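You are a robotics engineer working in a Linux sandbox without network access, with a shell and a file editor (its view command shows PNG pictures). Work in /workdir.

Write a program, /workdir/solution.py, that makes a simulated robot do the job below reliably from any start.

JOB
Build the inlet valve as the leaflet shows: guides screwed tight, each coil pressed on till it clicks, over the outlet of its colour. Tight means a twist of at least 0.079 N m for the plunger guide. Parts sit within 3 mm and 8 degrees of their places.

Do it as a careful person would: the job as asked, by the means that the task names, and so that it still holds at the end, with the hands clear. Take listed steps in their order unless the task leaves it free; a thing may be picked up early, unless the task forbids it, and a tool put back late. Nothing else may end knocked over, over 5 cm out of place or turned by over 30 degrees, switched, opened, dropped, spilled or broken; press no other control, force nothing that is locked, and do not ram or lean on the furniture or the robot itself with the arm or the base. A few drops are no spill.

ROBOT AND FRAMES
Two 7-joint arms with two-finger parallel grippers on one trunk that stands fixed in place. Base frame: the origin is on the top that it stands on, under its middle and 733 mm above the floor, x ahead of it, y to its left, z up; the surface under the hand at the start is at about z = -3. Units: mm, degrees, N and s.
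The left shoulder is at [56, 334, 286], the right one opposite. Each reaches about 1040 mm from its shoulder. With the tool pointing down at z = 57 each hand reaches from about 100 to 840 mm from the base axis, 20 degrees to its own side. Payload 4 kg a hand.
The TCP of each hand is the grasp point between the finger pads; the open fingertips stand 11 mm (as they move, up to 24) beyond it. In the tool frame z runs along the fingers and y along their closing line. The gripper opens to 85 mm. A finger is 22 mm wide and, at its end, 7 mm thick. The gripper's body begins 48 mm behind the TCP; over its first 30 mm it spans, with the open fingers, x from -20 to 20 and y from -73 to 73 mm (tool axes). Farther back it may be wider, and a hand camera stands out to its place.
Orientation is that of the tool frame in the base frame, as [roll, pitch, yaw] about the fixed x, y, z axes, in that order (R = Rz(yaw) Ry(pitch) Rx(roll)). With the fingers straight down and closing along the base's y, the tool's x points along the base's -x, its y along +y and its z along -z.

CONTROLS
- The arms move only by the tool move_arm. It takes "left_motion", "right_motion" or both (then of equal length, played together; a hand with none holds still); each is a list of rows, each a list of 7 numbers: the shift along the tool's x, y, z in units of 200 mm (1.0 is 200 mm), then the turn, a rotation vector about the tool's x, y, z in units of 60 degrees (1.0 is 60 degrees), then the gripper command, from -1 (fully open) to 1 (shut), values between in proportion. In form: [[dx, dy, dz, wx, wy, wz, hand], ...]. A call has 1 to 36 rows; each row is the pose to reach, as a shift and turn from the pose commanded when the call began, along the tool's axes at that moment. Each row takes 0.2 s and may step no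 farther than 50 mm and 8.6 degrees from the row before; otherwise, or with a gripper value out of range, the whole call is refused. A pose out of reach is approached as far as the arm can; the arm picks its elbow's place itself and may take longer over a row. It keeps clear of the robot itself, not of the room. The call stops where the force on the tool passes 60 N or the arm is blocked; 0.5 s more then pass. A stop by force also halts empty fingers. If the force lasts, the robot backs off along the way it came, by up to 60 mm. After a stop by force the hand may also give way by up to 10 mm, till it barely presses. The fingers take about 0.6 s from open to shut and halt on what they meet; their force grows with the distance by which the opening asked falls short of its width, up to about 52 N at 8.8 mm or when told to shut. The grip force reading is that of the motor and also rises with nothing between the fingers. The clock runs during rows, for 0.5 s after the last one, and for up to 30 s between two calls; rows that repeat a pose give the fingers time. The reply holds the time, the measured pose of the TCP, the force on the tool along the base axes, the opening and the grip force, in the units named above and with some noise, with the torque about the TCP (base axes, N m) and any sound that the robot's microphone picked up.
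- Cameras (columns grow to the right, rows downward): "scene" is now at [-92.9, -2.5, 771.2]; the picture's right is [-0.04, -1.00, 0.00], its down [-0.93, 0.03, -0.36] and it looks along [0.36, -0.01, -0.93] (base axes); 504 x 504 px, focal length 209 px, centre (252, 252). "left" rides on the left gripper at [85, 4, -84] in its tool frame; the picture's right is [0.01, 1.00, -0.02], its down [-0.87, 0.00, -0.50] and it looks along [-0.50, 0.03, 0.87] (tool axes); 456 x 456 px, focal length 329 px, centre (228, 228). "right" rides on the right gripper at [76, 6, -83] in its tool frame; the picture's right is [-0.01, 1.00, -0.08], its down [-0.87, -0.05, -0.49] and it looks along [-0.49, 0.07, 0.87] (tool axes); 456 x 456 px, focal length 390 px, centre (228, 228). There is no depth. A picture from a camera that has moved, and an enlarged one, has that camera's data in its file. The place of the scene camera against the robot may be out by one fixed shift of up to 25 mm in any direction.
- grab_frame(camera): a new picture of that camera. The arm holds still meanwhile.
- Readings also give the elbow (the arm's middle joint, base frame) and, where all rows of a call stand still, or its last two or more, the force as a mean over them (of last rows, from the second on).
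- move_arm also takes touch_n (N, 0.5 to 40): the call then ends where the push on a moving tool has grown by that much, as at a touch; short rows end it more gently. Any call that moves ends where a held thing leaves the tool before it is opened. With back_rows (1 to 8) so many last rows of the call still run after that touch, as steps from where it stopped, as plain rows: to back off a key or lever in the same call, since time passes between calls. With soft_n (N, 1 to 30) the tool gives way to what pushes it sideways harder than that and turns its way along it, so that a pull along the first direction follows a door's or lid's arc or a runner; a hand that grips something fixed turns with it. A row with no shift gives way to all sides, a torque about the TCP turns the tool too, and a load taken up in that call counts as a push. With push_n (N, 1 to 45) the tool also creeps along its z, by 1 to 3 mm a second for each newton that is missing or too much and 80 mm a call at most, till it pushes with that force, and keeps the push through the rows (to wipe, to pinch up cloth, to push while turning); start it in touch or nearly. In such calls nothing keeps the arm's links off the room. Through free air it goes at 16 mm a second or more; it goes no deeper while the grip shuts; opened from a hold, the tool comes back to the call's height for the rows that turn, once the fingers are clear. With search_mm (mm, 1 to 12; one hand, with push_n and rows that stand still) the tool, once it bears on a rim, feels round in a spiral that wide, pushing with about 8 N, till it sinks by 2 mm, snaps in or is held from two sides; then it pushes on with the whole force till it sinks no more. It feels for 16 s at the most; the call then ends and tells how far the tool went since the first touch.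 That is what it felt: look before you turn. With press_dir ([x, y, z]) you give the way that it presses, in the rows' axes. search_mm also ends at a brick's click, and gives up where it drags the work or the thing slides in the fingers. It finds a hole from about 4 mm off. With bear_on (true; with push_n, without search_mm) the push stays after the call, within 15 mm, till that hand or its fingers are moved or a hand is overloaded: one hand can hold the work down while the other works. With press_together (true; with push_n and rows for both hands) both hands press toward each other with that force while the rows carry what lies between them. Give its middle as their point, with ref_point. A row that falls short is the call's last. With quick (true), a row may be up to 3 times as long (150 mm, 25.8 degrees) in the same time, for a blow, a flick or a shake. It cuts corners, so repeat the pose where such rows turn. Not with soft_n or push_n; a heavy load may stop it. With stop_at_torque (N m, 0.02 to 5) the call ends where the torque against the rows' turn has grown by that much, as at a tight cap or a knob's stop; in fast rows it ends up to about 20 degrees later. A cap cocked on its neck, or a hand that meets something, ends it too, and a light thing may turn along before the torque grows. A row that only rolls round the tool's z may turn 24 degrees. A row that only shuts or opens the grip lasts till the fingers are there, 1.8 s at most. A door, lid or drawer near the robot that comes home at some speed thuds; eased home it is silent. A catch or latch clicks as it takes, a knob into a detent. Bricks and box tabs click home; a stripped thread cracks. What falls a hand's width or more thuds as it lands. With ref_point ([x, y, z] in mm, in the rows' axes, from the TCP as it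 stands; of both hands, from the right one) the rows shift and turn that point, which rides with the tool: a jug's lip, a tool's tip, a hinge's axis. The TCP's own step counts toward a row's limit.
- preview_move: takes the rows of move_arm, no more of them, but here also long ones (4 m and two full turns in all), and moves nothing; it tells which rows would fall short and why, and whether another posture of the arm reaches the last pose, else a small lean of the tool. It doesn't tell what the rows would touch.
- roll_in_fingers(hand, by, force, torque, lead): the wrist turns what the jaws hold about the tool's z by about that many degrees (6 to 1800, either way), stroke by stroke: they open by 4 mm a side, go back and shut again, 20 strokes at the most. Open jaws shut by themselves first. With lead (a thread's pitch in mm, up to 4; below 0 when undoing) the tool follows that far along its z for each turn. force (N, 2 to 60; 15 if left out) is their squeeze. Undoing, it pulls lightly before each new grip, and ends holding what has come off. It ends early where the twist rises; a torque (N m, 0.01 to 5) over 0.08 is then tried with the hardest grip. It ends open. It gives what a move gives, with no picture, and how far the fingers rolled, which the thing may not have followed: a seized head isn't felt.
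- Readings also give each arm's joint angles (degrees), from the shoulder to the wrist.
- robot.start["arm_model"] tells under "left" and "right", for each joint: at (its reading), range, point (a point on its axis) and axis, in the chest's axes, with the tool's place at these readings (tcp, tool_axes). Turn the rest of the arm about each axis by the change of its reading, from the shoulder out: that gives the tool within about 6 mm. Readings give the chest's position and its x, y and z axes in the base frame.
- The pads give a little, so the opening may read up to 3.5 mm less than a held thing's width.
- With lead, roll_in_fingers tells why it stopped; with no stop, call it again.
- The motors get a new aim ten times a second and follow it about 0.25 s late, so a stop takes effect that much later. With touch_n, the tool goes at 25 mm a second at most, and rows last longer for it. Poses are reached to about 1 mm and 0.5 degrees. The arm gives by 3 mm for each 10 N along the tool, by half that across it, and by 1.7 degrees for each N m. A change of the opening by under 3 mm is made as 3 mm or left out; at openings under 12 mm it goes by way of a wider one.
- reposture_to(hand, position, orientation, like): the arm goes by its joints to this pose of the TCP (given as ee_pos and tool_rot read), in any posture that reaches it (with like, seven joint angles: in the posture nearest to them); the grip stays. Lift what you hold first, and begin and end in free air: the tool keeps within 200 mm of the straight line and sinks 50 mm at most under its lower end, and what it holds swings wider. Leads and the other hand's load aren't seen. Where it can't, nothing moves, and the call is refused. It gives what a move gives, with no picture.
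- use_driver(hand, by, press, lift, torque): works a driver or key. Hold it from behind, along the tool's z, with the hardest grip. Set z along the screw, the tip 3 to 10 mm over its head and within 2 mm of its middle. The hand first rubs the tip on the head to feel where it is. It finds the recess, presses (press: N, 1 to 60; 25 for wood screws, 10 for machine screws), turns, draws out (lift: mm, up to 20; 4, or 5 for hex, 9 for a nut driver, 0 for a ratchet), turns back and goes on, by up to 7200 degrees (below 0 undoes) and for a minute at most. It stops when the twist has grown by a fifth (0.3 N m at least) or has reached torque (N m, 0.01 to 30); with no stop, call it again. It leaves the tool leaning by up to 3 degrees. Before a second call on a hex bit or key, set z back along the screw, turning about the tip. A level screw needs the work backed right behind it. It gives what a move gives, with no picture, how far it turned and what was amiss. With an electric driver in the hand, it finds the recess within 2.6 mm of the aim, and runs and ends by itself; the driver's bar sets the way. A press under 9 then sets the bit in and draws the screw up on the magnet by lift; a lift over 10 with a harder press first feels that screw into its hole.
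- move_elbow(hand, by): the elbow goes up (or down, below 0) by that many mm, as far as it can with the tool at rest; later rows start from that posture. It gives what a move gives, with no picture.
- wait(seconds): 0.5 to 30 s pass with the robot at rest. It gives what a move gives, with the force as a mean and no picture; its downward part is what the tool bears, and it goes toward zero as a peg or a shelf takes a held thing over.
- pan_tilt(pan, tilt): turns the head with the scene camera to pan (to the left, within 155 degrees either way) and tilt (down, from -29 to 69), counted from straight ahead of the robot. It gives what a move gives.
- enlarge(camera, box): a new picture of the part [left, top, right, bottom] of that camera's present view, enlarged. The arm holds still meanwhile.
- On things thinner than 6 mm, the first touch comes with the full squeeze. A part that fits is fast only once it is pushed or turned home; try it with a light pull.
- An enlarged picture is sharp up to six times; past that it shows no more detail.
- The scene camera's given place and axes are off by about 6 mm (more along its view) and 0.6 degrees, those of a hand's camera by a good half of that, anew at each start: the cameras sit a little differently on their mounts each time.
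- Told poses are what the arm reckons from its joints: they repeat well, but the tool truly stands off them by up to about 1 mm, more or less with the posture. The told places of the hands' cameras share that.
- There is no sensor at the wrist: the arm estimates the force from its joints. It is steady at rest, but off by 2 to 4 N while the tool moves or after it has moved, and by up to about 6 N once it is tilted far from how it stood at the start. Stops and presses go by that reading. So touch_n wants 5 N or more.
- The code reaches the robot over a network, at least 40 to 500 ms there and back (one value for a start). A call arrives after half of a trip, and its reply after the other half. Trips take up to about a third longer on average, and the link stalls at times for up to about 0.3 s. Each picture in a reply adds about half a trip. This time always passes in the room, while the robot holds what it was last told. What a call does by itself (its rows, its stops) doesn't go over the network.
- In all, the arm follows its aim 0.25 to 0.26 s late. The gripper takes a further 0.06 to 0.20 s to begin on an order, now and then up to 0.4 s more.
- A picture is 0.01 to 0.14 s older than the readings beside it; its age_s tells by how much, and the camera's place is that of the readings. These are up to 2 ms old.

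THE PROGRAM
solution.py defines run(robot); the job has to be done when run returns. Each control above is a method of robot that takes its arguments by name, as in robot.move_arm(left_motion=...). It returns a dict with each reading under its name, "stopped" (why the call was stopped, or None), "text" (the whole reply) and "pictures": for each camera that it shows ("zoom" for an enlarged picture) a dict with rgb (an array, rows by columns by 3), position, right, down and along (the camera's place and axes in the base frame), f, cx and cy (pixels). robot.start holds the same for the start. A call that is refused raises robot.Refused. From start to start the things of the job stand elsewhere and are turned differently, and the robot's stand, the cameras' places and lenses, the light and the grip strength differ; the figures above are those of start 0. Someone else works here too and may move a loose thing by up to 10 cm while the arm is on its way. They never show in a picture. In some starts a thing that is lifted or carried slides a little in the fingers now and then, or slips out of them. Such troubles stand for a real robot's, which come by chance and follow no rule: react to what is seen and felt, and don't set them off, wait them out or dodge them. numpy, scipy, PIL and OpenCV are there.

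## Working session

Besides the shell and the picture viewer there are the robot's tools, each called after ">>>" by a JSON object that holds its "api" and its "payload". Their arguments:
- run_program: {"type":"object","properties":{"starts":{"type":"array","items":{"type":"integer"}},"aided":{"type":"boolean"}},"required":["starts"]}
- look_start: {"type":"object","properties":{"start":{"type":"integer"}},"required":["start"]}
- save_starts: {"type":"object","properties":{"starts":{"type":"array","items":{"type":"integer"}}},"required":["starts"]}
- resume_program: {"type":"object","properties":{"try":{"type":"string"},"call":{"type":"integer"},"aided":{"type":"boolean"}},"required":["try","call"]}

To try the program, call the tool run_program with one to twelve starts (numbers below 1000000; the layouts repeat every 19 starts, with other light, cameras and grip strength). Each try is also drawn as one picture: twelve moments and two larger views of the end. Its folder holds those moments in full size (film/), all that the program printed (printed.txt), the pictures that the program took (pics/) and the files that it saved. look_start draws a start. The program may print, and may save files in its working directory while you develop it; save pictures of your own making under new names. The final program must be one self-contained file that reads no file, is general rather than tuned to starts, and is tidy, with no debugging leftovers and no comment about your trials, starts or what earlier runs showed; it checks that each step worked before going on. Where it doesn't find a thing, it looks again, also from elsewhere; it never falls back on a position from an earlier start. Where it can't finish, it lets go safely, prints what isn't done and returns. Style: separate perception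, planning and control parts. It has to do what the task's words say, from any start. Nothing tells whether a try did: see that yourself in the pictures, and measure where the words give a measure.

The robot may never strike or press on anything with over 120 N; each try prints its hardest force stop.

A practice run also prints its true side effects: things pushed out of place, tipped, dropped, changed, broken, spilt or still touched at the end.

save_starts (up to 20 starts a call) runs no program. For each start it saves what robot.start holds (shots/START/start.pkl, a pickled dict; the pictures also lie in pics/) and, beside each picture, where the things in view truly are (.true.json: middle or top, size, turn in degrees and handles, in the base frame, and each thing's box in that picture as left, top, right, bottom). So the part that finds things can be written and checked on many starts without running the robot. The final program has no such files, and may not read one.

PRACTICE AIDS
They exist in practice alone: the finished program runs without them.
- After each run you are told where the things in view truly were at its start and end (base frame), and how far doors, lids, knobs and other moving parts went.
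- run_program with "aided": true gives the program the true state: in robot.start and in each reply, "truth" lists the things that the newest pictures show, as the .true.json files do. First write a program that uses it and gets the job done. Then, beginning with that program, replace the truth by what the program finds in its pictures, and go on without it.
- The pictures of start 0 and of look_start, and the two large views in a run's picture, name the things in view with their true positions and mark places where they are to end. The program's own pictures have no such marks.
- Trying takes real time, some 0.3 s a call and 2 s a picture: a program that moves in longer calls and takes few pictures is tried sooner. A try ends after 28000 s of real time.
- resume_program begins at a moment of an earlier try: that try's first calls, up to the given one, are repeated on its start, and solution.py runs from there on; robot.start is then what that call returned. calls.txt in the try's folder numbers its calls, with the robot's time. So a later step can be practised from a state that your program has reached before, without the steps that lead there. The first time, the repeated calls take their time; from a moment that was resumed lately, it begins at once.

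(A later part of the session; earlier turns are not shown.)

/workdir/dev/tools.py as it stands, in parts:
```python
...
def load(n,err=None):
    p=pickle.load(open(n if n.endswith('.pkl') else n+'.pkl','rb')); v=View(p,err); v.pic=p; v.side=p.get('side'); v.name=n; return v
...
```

>>> {"api": "run_program", "payload": {"starts": [99,100,101,102,103,104,105,106,107,108,109,110], "aided": true}}

```text
start 99: the program ran to its end; ended at 22 s after 17 calls; force stops 0; side effects: none; picture: runs/021_start99/film.png
truly, at the start (base frame, mm): inlet sieve middle [209.0, 184.0, 8.0], turned 140.0 degrees; plunger guide middle [364.0, 245.0, 10.0], turned -93.0 degrees; red valve coil middle [453.0, -69.0, 11.0], turned 4.0 degrees; plunger guide middle [316.0, 335.0, 10.0], turned 42.0 degrees; blue valve coil middle [347.0, -224.0, 11.0], turned 76.0 degrees; plunger guide middle [317.0, -118.0, 10.0], turned -114.0 degrees; green valve coil middle [207.0, -316.0, 11.0], turned -138.0 degrees; inlet valve leaflet middle [570.0, 102.0, 131.0], turned -81.0 degrees
truly, at the end (base frame, mm): valve diaphragm middle [167.0, 89.0, 5.0], turned -50.0 degrees; valve diaphragm middle [214.0, -134.0, 5.0], turned 92.0 degrees; inlet sieve middle [209.0, 184.0, 8.0], turned 140.0 degrees; plunger guide middle [364.0, 245.0, 10.0], turned -93.0 degrees; red valve coil middle [453.0, -69.0, 11.0], turned 4.0 degrees; plunger guide middle [316.0, 335.0, 10.0], turned 42.0 degrees; blue valve coil middle [347.0, -224.0, 11.0], turned 76.0 degrees; plunger guide middle [317.0, -118.0, 10.0], turned -114.0 degrees; green valve coil middle [207.0, -316.0, 11.0], turned -138.0 degrees
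park 8.705487728118896 18.3
[4 3] 86 13 15.53559947013855

start 100: the program ran to its end; ended at 25 s after 17 calls; force stops 0; side effects: none; picture: runs/021_start100/film.png
truly, at the start (base frame, mm): steel plunger middle [403.0, 332.0, 8.0], turned -95.0 degrees; valve diaphragm middle [539.0, 216.0, -2.0], turned -175.0 degrees; steel plunger middle [400.0, 287.0, 8.0], turned -95.0 degrees; steel plunger middle [396.0, 242.0, 8.0], turned -95.0 degrees; inlet sieve middle [334.0, -267.0, 1.0], turned -176.0 degrees; plunger guide middle [139.0, 98.0, 3.0], turned -126.0 degrees; red valve coil middle [517.0, -56.0, 4.0], turned -21.0 degrees; plunger guide middle [527.0, 49.0, 3.0], turned 131.0 degrees; blue valve coil middle [434.0, -279.0, 4.0], turned 105.0 degrees; plunger guide middle [470.0, 208.0, 3.0], turned -97.0 degrees; green valve coil middle [519.0, -140.0, 4.0], turned -42.0 degrees; inlet valve leaflet middle [703.0, 58.0, 124.0], turned -89.0 degrees
truly, at the end (base frame, mm): steel plunger middle [403.0, 332.0, 8.0], turned -95.0 degrees; valve diaphragm middle [539.0, 216.0, -2.0], turned -175.0 degrees; steel plunger middle [400.0, 287.0, 8.0], turned -95.0 degrees; steel plunger middle [396.0, 242.0, 8.0], turned -95.0 degrees; inlet sieve middle [334.0, -267.0, 1.0], turned -176.0 degrees; plunger guide middle [139.0, 98.0, 3.0], turned -126.0 degrees; red valve coil middle [517.0, -56.0, 4.0], turned -21.0 degrees; plunger guide middle [527.0, 49.0, 3.0], turned 131.0 degrees; blue valve coil middle [434.0, -279.0, 4.0], turned 105.0 degrees; plunger guide middle [470.0, 208.0, 3.0], turned -97.0 degrees; green valve coil middle [519.0, -140.0, 4.0], turned -42.0 degrees
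park 8.70537257194519 19.1
[4 3] 117 13 16.04220986366272

start 101: the program ran to its end; ended at 23 s after 17 calls; force stops 0; side effects: none; picture: runs/021_start101/film.png
truly, at the start (base frame, mm): valve diaphragm middle [265.0, 67.0, 5.0], turned 153.0 degrees; inlet sieve middle [233.0, -101.0, 8.0], turned 41.0 degrees; plunger guide middle [85.0, 57.0, 9.0], turned -158.0 degrees; red valve coil middle [156.0, -230.0, 11.0], turned -64.0 degrees; plunger guide middle [164.0, 278.0, 9.0], turned -120.0 degrees; blue valve coil middle [192.0, 172.0, 11.0], turned -127.0 degrees; plunger guide middle [78.0, 179.0, 9.0], turned -158.0 degrees; green valve coil middle [307.0, -162.0, 11.0], turned 24.0 degrees; inlet valve leaflet middle [468.0, 40.0, 130.0], turned -81.0 degrees
truly, at the end (base frame, mm): inlet sieve middle [233.0, -101.0, 8.0], turned 41.0 degrees; plunger guide middle [85.0, 57.0, 9.0], turned -158.0 degrees; red valve coil middle [156.0, -230.0, 11.0], turned -64.0 degrees; plunger guide middle [164.0, 278.0, 9.0], turned -120.0 degrees; blue valve coil middle [192.0, 172.0, 11.0], turned -127.0 degrees; plunger guide middle [78.0, 179.0, 9.0], turned -158.0 degrees; green valve coil middle [307.0, -162.0, 11.0], turned 24.0 degrees
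park 9.47899842262268 19.9
[4 3] 108 13 15.53418755531311

start 102: the program ran to its end; ended at 24 s after 17 calls; force stops 0; side effects: none; picture: runs/021_start102/film.png
truly, at the start (base frame, mm): valve diaphragm middle [357.0, 167.0, -2.0], turned -75.0 degrees; valve diaphragm middle [358.0, 1.0, -2.0], turned 68.0 degrees; inlet sieve middle [219.0, -232.0, 1.0], turned 150.0 degrees; plunger guide middle [400.0, 250.0, 3.0], turned 41.0 degrees; red valve coil middle [327.0, -263.0, 4.0], turned -84.0 degrees; plunger guide middle [219.0, 235.0, 3.0], turned 59.0 degrees; blue valve coil middle [191.0, 285.0, 4.0], turned -138.0 degrees; plunger guide middle [374.0, -66.0, 3.0], turned -173.0 degrees; green valve coil middle [281.0, -123.0, 4.0], turned -144.0 degrees; inlet valve leaflet middle [558.0, 48.0, 123.0], turned -101.0 degrees
truly, at the end (base frame, mm): valve diaphragm middle [358.0, 1.0, -2.0], turned 68.0 degrees; inlet sieve middle [219.0, -232.0, 1.0], turned 150.0 degrees; plunger guide middle [400.0, 250.0, 3.0], turned 41.0 degrees; red valve coil middle [327.0, -263.0, 4.0], turned -84.0 degrees; plunger guide middle [219.0, 235.0, 3.0], turned 59.0 degrees; blue valve coil middle [191.0, 285.0, 4.0], turned -138.0 degrees; plunger guide middle [374.0, -66.0, 3.0], turned -173.0 degrees; green valve coil middle [281.0, -123.0, 4.0], turned -144.0 degrees
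park 9.124266862869263 19.2
[4 3] 87 13 15.566325426101685

start 103: the program ran to its end; ended at 23 s after 17 calls; force stops 0; side effects: none; picture: runs/021_start103/film.png
truly, at the start (base frame, mm): valve diaphragm middle [320.0, -85.0, -2.0], turned -81.0 degrees; steel plunger middle [400.0, 353.0, 8.0], turned -102.0 degrees; valve diaphragm middle [492.0, 244.0, -2.0], turned -31.0 degrees; steel plunger middle [391.0, 309.0, 8.0], turned -102.0 degrees; inlet sieve middle [226.0, -280.0, 1.0], turned 75.0 degrees; plunger guide middle [570.0, 244.0, 3.0], turned -63.0 degrees; red valve coil middle [473.0, -163.0, 4.0], turned -173.0 degrees; plunger guide middle [364.0, 226.0, 3.0], turned 103.0 degrees; blue valve coil middle [635.0, 219.0, 4.0], turned 169.0 degrees; plunger guide middle [394.0, 431.0, 3.0], turned -172.0 degrees; green valve coil middle [420.0, -53.0, 4.0], turned 147.0 degrees; inlet valve leaflet middle [648.0, -50.0, 123.0], turned -98.0 degrees
truly, at the end (base frame, mm): valve diaphragm middle [320.0, -85.0, -2.0], turned -81.0 degrees; steel plunger middle [400.0, 353.0, 8.0], turned -102.0 degrees; valve diaphragm middle [492.0, 244.0, -2.0], turned -31.0 degrees; steel plunger middle [391.0, 309.0, 8.0], turned -102.0 degrees; valve diaphragm middle [254.0, -48.0, -2.0], turned 167.0 degrees; inlet sieve middle [226.0, -280.0, 1.0], turned 75.0 degrees; plunger guide middle [570.0, 244.0, 3.0], turned -63.0 degrees; red valve coil middle [473.0, -163.0, 4.0], turned -173.0 degrees; plunger guide middle [364.0, 226.0, 3.0], turned 103.0 degrees; blue valve coil middle [635.0, 219.0, 4.0], turned 169.0 degrees; plunger guide middle [394.0, 431.0, 3.0], turned -172.0 degrees; green valve coil middle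 [420.0, -53.0, 4.0], turned 147.0 degrees
park 9.408429384231567 19.3
[4 3] 90 13 16.118441820144653

start 104: the program ran to its end; ended at 20 s after 17 calls; force stops 0; side effects: none; picture: runs/021_start104/film.png
truly, at the start (base frame, mm): valve diaphragm middle [447.0, 355.0, 6.0], turned 159.0 degrees; valve diaphragm middle [500.0, 214.0, 6.0], turned 141.0 degrees; inlet sieve middle [208.0, -117.0, 9.0], turned -161.0 degrees; plunger guide middle [188.0, 56.0, 11.0], turned 108.0 degrees; red valve coil middle [231.0, -282.0, 12.0], turned -136.0 degrees; plunger guide middle [81.0, 69.0, 11.0], turned 121.0 degrees; blue valve coil middle [316.0, -115.0, 12.0], turned 112.0 degrees; plunger guide middle [137.0, -102.0, 11.0], turned 152.0 degrees; green valve coil middle [376.0, 104.0, 12.0], turned 40.0 degrees; inlet valve leaflet middle [583.0, -7.0, 132.0], turned -79.0 degrees
truly, at the end (base frame, mm): valve diaphragm middle [447.0, 355.0, 6.0], turned 159.0 degrees; valve diaphragm middle [500.0, 214.0, 6.0], turned 141.0 degrees; inlet sieve middle [208.0, -117.0, 9.0], turned -161.0 degrees; plunger guide middle [188.0, 56.0, 11.0], turned 108.0 degrees; red valve coil middle [231.0, -282.0, 12.0], turned -136.0 degrees; plunger guide middle [81.0, 69.0, 11.0], turned 121.0 degrees; blue valve coil middle [316.0, -115.0, 12.0], turned 112.0 degrees; plunger guide middle [137.0, -102.0, 11.0], turned 152.0 degrees; green valve coil middle [376.0, 104.0, 12.0], turned 40.0 degrees
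park 8.88966679573059 17.9
[4 3] 99 13 14.637352228164673

start 105: the program ran to its end; ended at 26 s after 20 calls; force stops 0; side effects: none; picture: runs/021_start105/film.png
truly, at the start (base frame, mm): steel plunger middle [399.0, 245.0, 13.0], turned -105.0 degrees; valve diaphragm middle [470.0, 101.0, 3.0], turned -141.0 degrees; steel plunger middle [392.0, 180.0, 13.0], turned -102.0 degrees; valve diaphragm middle [483.0, -28.0, 3.0], turned -100.0 degrees; steel plunger middle [383.0, 136.0, 13.0], turned -102.0 degrees; inlet sieve middle [416.0, -160.0, 6.0], turned 167.0 degrees; plunger guide middle [569.0, 203.0, 8.0], turned -17.0 degrees; red valve coil middle [475.0, -202.0, 9.0], turned 119.0 degrees; plunger guide middle [204.0, 246.0, 8.0], turned -118.0 degrees; blue valve coil middle [467.0, -90.0, 9.0], turned -125.0 degrees; plunger guide middle [398.0, -204.0, 8.0], turned -34.0 degrees; green valve coil middle [292.0, -288.0, 9.0], turned 42.0 degrees; inlet valve leaflet middle [672.0, -135.0, 129.0], turned -100.0 degrees
truly, at the end (base frame, mm): steel plunger middle [399.0, 245.0, 13.0], turned -105.0 degrees; valve diaphragm middle [470.0, 101.0, 3.0], turned -141.0 degrees; steel plunger middle [392.0, 180.0, 13.0], turned -102.0 degrees; valve diaphragm middle [483.0, -28.0, 3.0], turned -100.0 degrees; steel plunger middle [383.0, 136.0, 13.0], turned -102.0 degrees; plunger guide middle [569.0, 203.0, 8.0], turned -17.0 degrees; red valve coil middle [475.0, -202.0, 9.0], turned 119.0 degrees; plunger guide middle [204.0, 246.0, 8.0], turned -118.0 degrees; blue valve coil middle [467.0, -90.0, 9.0], turned -125.0 degrees; plunger guide middle [398.0, -204.0, 8.0], turned -34.0 degrees; green valve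 coil middle [292.0, -288.0, 9.0], turned 42.0 degrees
park 9.13239574432373 19.4
[5 3] 90 13 18.010435104370117

start 106: the program ran to its end; ended at 30 s after 17 calls; force stops 0; side effects: none; picture: runs/021_start106/film.png
truly, at the start (base frame, mm): valve diaphragm middle [417.0, 159.0, 6.0], turned -171.0 degrees; inlet sieve middle [132.0, -224.0, 9.0], turned -110.0 degrees; plunger guide middle [412.0, 19.0, 11.0], turned -150.0 degrees; red valve coil middle [72.0, -66.0, 12.0], turned -140.0 degrees; plunger guide middle [190.0, 334.0, 11.0], turned 62.0 degrees; blue valve coil middle [310.0, 129.0, 12.0], turned 127.0 degrees; plunger guide middle [339.0, 314.0, 11.0], turned 91.0 degrees; green valve coil middle [250.0, -249.0, 12.0], turned 49.0 degrees; inlet valve leaflet middle [586.0, -51.0, 132.0], turned -85.0 degrees
truly, at the end (base frame, mm): valve diaphragm middle [135.0, -30.0, 6.0], turned -30.0 degrees; valve diaphragm middle [417.0, 159.0, 6.0], turned -171.0 degrees; inlet sieve middle [132.0, -224.0, 9.0], turned -110.0 degrees; plunger guide middle [412.0, 19.0, 11.0], turned -150.0 degrees; red valve coil middle [72.0, -66.0, 12.0], turned -140.0 degrees; plunger guide middle [190.0, 334.0, 11.0], turned 62.0 degrees; blue valve coil middle [310.0, 129.0, 12.0], turned 127.0 degrees; plunger guide middle [339.0, 314.0, 11.0], turned 91.0 degrees; green valve coil middle [250.0, -249.0, 12.0], turned 49.0 degrees
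park 9.599952936172485 20.6
[4 3] 92 13 17.897493362426758

start 107: the program ran to its end; ended at 21 s after 17 calls; force stops 0; side effects: none; picture: runs/021_start107/film.png
truly, at the start (base frame, mm): steel plunger middle [306.0, 343.0, 13.0], turned -102.0 degrees; inlet sieve middle [180.0, 177.0, 6.0], turned 81.0 degrees; plunger guide middle [58.0, 172.0, 8.0], turned 163.0 degrees; red valve coil middle [230.0, -136.0, 9.0], turned 168.0 degrees; plunger guide middle [370.0, 310.0, 8.0], turned 141.0 degrees; blue valve coil middle [130.0, -279.0, 9.0], turned 169.0 degrees; plunger guide middle [181.0, 22.0, 8.0], turned 64.0 degrees; green valve coil middle [320.0, -104.0, 9.0], turned 75.0 degrees; inlet valve leaflet middle [557.0, -122.0, 129.0], turned -92.0 degrees
truly, at the end (base frame, mm): valve diaphragm middle [163.0, 107.0, 3.0], turned 137.0 degrees; steel plunger middle [306.0, 343.0, 13.0], turned -102.0 degrees; valve diaphragm middle [127.0, -83.0, 3.0], turned -163.0 degrees; inlet sieve middle [180.0, 177.0, 6.0], turned 81.0 degrees; plunger guide middle [58.0, 172.0, 8.0], turned 163.0 degrees; red valve coil middle [230.0, -136.0, 9.0], turned 168.0 degrees; plunger guide middle [370.0, 310.0, 8.0], turned 141.0 degrees; blue valve coil middle [130.0, -279.0, 9.0], turned 169.0 degrees; plunger guide middle [181.0, 22.0, 8.0], turned 64.0 degrees; green valve coil middle [320.0, -104.0, 9.0], turned 75.0 degrees
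park 8.916297435760498 18.4
[4 3] 91 13 15.09621548652649

start 108: the program ran to its end; ended at 22 s after 17 calls; force stops 0; side effects: none; picture: runs/021_start108/film.png
truly, at the start (base frame, mm): valve diaphragm middle [337.0, 1.0, -2.0], turned 151.0 degrees; valve diaphragm middle [364.0, 130.0, -2.0], turned -84.0 degrees; inlet sieve middle [93.0, 239.0, 1.0], turned -119.0 degrees; plunger guide middle [173.0, 219.0, 3.0], turned 155.0 degrees; red valve coil middle [267.0, -211.0, 4.0], turned 129.0 degrees; plunger guide middle [246.0, 351.0, 3.0], turned 58.0 degrees; blue valve coil middle [113.0, -142.0, 4.0], turned 142.0 degrees; plunger guide middle [324.0, 259.0, 3.0], turned -60.0 degrees; green valve coil middle [149.0, 52.0, 4.0], turned -155.0 degrees; inlet valve leaflet middle [527.0, -95.0, 124.0], turned -80.0 degrees
truly, at the end (base frame, mm): valve diaphragm middle [337.0, 1.0, -2.0], turned 151.0 degrees; valve diaphragm middle [125.0, -469.0, -2.0], turned 22.0 degrees; valve diaphragm middle [364.0, 130.0, -2.0], turned -84.0 degrees; inlet sieve middle [93.0, 239.0, 1.0], turned -119.0 degrees; plunger guide middle [173.0, 219.0, 3.0], turned 155.0 degrees; red valve coil middle [267.0, -211.0, 4.0], turned 129.0 degrees; plunger guide middle [246.0, 351.0, 3.0], turned 58.0 degrees; blue valve coil middle [113.0, -142.0, 4.0], turned 142.0 degrees; plunger guide middle [324.0, 259.0, 3.0], turned -60.0 degrees; green valve coil middle [149.0, 52.0, 4.0], turned -155.0 degrees
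park 9.02324366569519 18.2
[4 3] 106 12 15.652061700820923

start 109: the program ran to its end; ended at 27 s after 17 calls; force stops 0; side effects: none; picture: runs/021_start109/film.png
truly, at the start (base frame, mm): valve diaphragm middle [375.0, 96.0, 7.0], turned -52.0 degrees; inlet sieve middle [400.0, -271.0, 10.0], turned -131.0 degrees; plunger guide middle [434.0, -16.0, 12.0], turned -48.0 degrees; red valve coil middle [392.0, -141.0, 13.0], turned -2.0 degrees; plunger guide middle [103.0, 94.0, 12.0], turned 4.0 degrees; blue valve coil middle [192.0, 13.0, 13.0], turned 123.0 degrees; plunger guide middle [102.0, 244.0, 12.0], turned 148.0 degrees; green valve coil middle [268.0, -404.0, 13.0], turned 85.0 degrees; inlet valve leaflet middle [593.0, 155.0, 132.0], turned -71.0 degrees
truly, at the end (base frame, mm): valve diaphragm middle [375.0, 96.0, 7.0], turned -52.0 degrees; valve diaphragm middle [183.0, -38.0, 7.0], turned 175.0 degrees; inlet sieve middle [400.0, -271.0, 10.0], turned -131.0 degrees; plunger guide middle [434.0, -16.0, 12.0], turned -48.0 degrees; red valve coil middle [392.0, -141.0, 13.0], turned -2.0 degrees; plunger guide middle [103.0, 94.0, 12.0], turned 4.0 degrees; blue valve coil middle [192.0, 13.0, 13.0], turned 123.0 degrees; plunger guide middle [102.0, 244.0, 12.0], turned 148.0 degrees; green valve coil middle [268.0, -404.0, 13.0], turned 85.0 degrees
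park 9.426308631896973 20.0
[4 3] 117 13 17.270703315734863

start 110: the program ran to its end; ended at 24 s after 17 calls; force stops 0; side effects: none; picture: runs/021_start110/film.png
truly, at the start (base frame, mm): valve diaphragm middle [449.0, 50.0, -3.0], turned 1.0 degrees; inlet sieve middle [330.0, -206.0, 0.0], turned 159.0 degrees; plunger guide middle [249.0, 110.0, 2.0], turned 1.0 degrees; red valve coil middle [384.0, -189.0, 3.0], turned -33.0 degrees; plunger guide middle [213.0, -30.0, 2.0], turned 22.0 degrees; blue valve coil middle [268.0, -174.0, 3.0], turned 11.0 degrees; plunger guide middle [443.0, 163.0, 2.0], turned 49.0 degrees; green valve coil middle [158.0, -81.0, 3.0], turned 150.0 degrees; inlet valve leaflet middle [631.0, 61.0, 123.0], turned -84.0 degrees
truly, at the end (base frame, mm): valve diaphragm middle [449.0, 50.0, -3.0], turned 1.0 degrees; valve diaphragm middle [302.0, -132.0, -3.0], turned -127.0 degrees; inlet sieve middle [330.0, -206.0, 0.0], turned 159.0 degrees; plunger guide middle [249.0, 110.0, 2.0], turned 1.0 degrees; red valve coil middle [384.0, -189.0, 3.0], turned -33.0 degrees; plunger guide middle [213.0, -30.0, 2.0], turned 22.0 degrees; blue valve coil middle [268.0, -174.0, 3.0], turned 11.0 degrees; plunger guide middle [443.0, 163.0, 2.0], turned 49.0 degrees; green valve coil middle [158.0, -81.0, 3.0], turned 150.0 degrees
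park 9.47059965133667 19.7
[4 3] 100 12 16.027740955352783
```

View /workdir/runs/020_start96/mosaic.jpg

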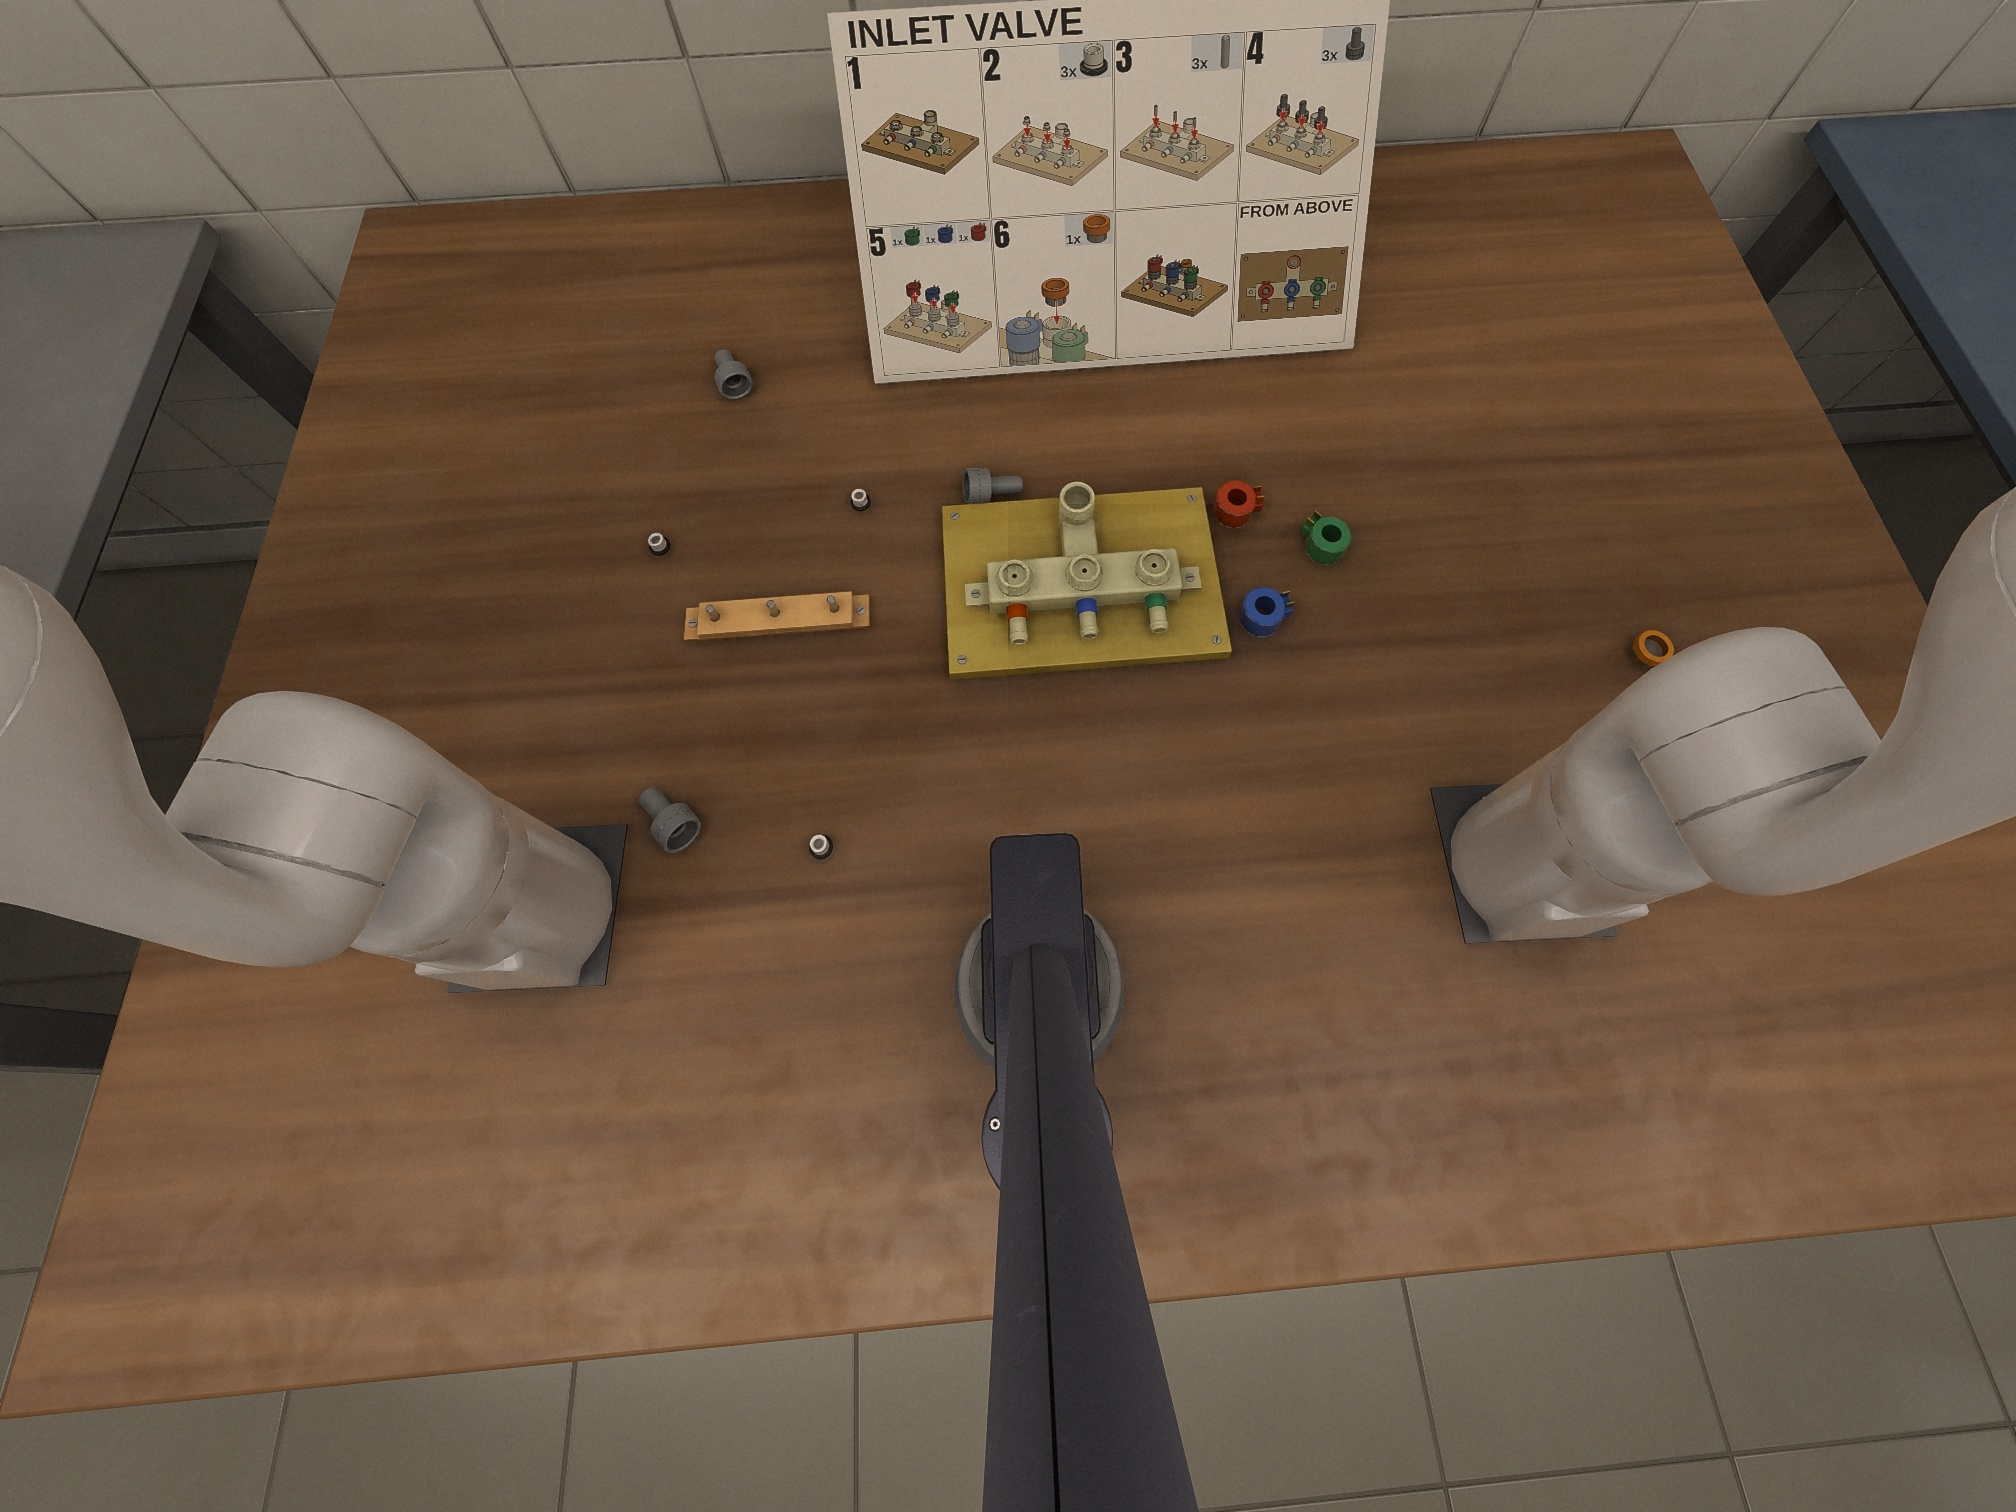

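>>> {"api": "run_program", "payload": {"starts": [111,112,113], "aided": true}}

```text
start 111: the program ran to its end; ended at 24 s after 17 calls; force stops 0; side effects: none; picture: runs/022_start111/film.png
truly, at the start (base frame, mm): steel plunger middle [328.0, 308.0, 13.0], turned -86.0 degrees; valve diaphragm middle [397.0, 350.0, 3.0], turned -2.0 degrees; steel plunger middle [332.0, 263.0, 13.0], turned -86.0 degrees; valve diaphragm middle [466.0, -59.0, 3.0], turned 23.0 degrees; steel plunger middle [335.0, 218.0, 13.0], turned -86.0 degrees; inlet sieve middle [465.0, -8.0, 6.0], turned 169.0 degrees; plunger guide middle [470.0, 217.0, 8.0], turned 126.0 degrees; red valve coil middle [243.0, -143.0, 9.0], turned -142.0 degrees; plunger guide middle [370.0, 279.0, 8.0], turned 155.0 degrees; blue valve coil middle [532.0, -20.0, 9.0], turned 122.0 degrees; plunger guide middle [306.0, 155.0, 8.0], turned 166.0 degrees; green valve coil middle [114.0, -241.0, 9.0], turned -29.0 degrees; inlet valve leaflet middle [662.0, 93.0, 129.0], turned -83.0 degrees
truly, at the end (base frame, mm): steel plunger middle [328.0, 308.0, 13.0], turned -86.0 degrees; valve diaphragm middle [397.0, 350.0, 3.0], turned -2.0 degrees; steel plunger middle [332.0, 263.0, 13.0], turned -86.0 degrees; steel plunger middle [335.0, 218.0, 13.0], turned -86.0 degrees; inlet sieve middle [465.0, -8.0, 6.0], turned 169.0 degrees; plunger guide middle [470.0, 217.0, 8.0], turned 126.0 degrees; red valve coil middle [243.0, -143.0, 9.0], turned -142.0 degrees; plunger guide middle [370.0, 279.0, 8.0], turned 155.0 degrees; blue valve coil middle [532.0, -20.0, 9.0], turned 122.0 degrees; plunger guide middle [306.0, 155.0, 8.0], turned 166.0 degrees; green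 valve coil middle [114.0, -241.0, 9.0], turned -29.0 degrees
park 8.062166213989258 19.1
[4 3] 119 13 15.305400848388672

start 112: the program ran to its end; ended at 26 s after 17 calls; force stops 0; side effects: none; picture: runs/022_start112/film.png
truly, at the start (base frame, mm): valve diaphragm middle [394.0, 310.0, 7.0], turned -117.0 degrees; inlet sieve middle [389.0, -203.0, 10.0], turned 74.0 degrees; plunger guide middle [367.0, 63.0, 12.0], turned -112.0 degrees; red valve coil middle [160.0, -330.0, 13.0], turned -133.0 degrees; plunger guide middle [341.0, -99.0, 12.0], turned -92.0 degrees; blue valve coil middle [267.0, -144.0, 13.0], turned 174.0 degrees; plunger guide middle [40.0, 131.0, 12.0], turned -73.0 degrees; green valve coil middle [239.0, -84.0, 13.0], turned -114.0 degrees; inlet valve leaflet middle [562.0, 115.0, 132.0], turned -102.0 degrees
truly, at the end (base frame, mm): valve diaphragm middle [394.0, 310.0, 7.0], turned -117.0 degrees; inlet sieve middle [389.0, -203.0, 10.0], turned 74.0 degrees; plunger guide middle [367.0, 63.0, 12.0], turned -112.0 degrees; red valve coil middle [160.0, -330.0, 13.0], turned -133.0 degrees; plunger guide middle [341.0, -99.0, 12.0], turned -92.0 degrees; blue valve coil middle [267.0, -144.0, 13.0], turned 174.0 degrees; plunger guide middle [40.0, 131.0, 12.0], turned -73.0 degrees; green valve coil middle [239.0, -84.0, 13.0], turned -114.0 degrees
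park 8.46129584312439 20.4
[4 3] 108 13 16.170366764068604

start 113: the program ran to its end; ended at 24 s after 17 calls; force stops 0; side effects: none; picture: runs/022_start113/film.png
truly, at the start (base frame, mm): valve diaphragm middle [503.0, 238.0, -1.0], turned -30.0 degrees; steel plunger middle [332.0, 310.0, 9.0], turned -109.0 degrees; steel plunger middle [327.0, 247.0, 9.0], turned -95.0 degrees; valve diaphragm middle [424.0, -119.0, -1.0], turned 19.0 degrees; steel plunger middle [324.0, 184.0, 9.0], turned -82.0 degrees; inlet sieve middle [237.0, 95.0, 2.0], turned 94.0 degrees; plunger guide middle [201.0, 306.0, 4.0], turned 152.0 degrees; red valve coil middle [257.0, -132.0, 5.0], turned -174.0 degrees; plunger guide middle [321.0, 366.0, 4.0], turned -3.0 degrees; blue valve coil middle [222.0, -238.0, 5.0], turned -175.0 degrees; plunger guide middle [394.0, -185.0, 4.0], turned -47.0 degrees; green valve coil middle [156.0, -314.0, 5.0], turned 0.0 degrees; inlet valve leaflet middle [628.0, 18.0, 125.0], turned -99.0 degrees
truly, at the end (base frame, mm): valve diaphragm middle [503.0, 238.0, -1.0], turned -30.0 degrees; steel plunger middle [332.0, 310.0, 9.0], turned -109.0 degrees; steel plunger middle [327.0, 247.0, 9.0], turned -95.0 degrees; inlet sieve middle [237.0, 95.0, 2.0], turned 94.0 degrees; plunger guide middle [201.0, 306.0, 4.0], turned 152.0 degrees; red valve coil middle [257.0, -132.0, 5.0], turned -174.0 degrees; plunger guide middle [321.0, 366.0, 4.0], turned -3.0 degrees; blue valve coil middle [222.0, -238.0, 5.0], turned -175.0 degrees; plunger guide middle [394.0, -185.0, 4.0], turned -47.0 degrees; green valve coil middle [156.0, -314.0, 5.0], turned 0.0 degrees
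park 7.759129762649536 18.8
[4 3] 110 13 15.69657564163208
```

```bash
cd /workdir; mkdir -p data; for d in runs/02[0-2]_start*; do n=${d##*start}; cp $d/mosaic.pkl data/m$n.pkl; done; python - <<'E'
import pickle,glob,cv2,numpy as np
ims=[]
for n in (95,98,100,101,103,105,107,108,110):
    m=pickle.load(open(f'/workdir/data/m{n}.pkl','rb')); im=cv2.resize(m['rgb'][...,::-1],(672,504),interpolation=cv2.INTER_AREA); cv2.putText(im,str(n),(5,20),0,.7,(0,255,255),2); ims.append(im)
cv2.imwrite('/workdir/dev/m.png',np.vstack([np.hstack(ims[i:i+3]) for i in (0,3,6)]))
E
```

```text
(no output)
```

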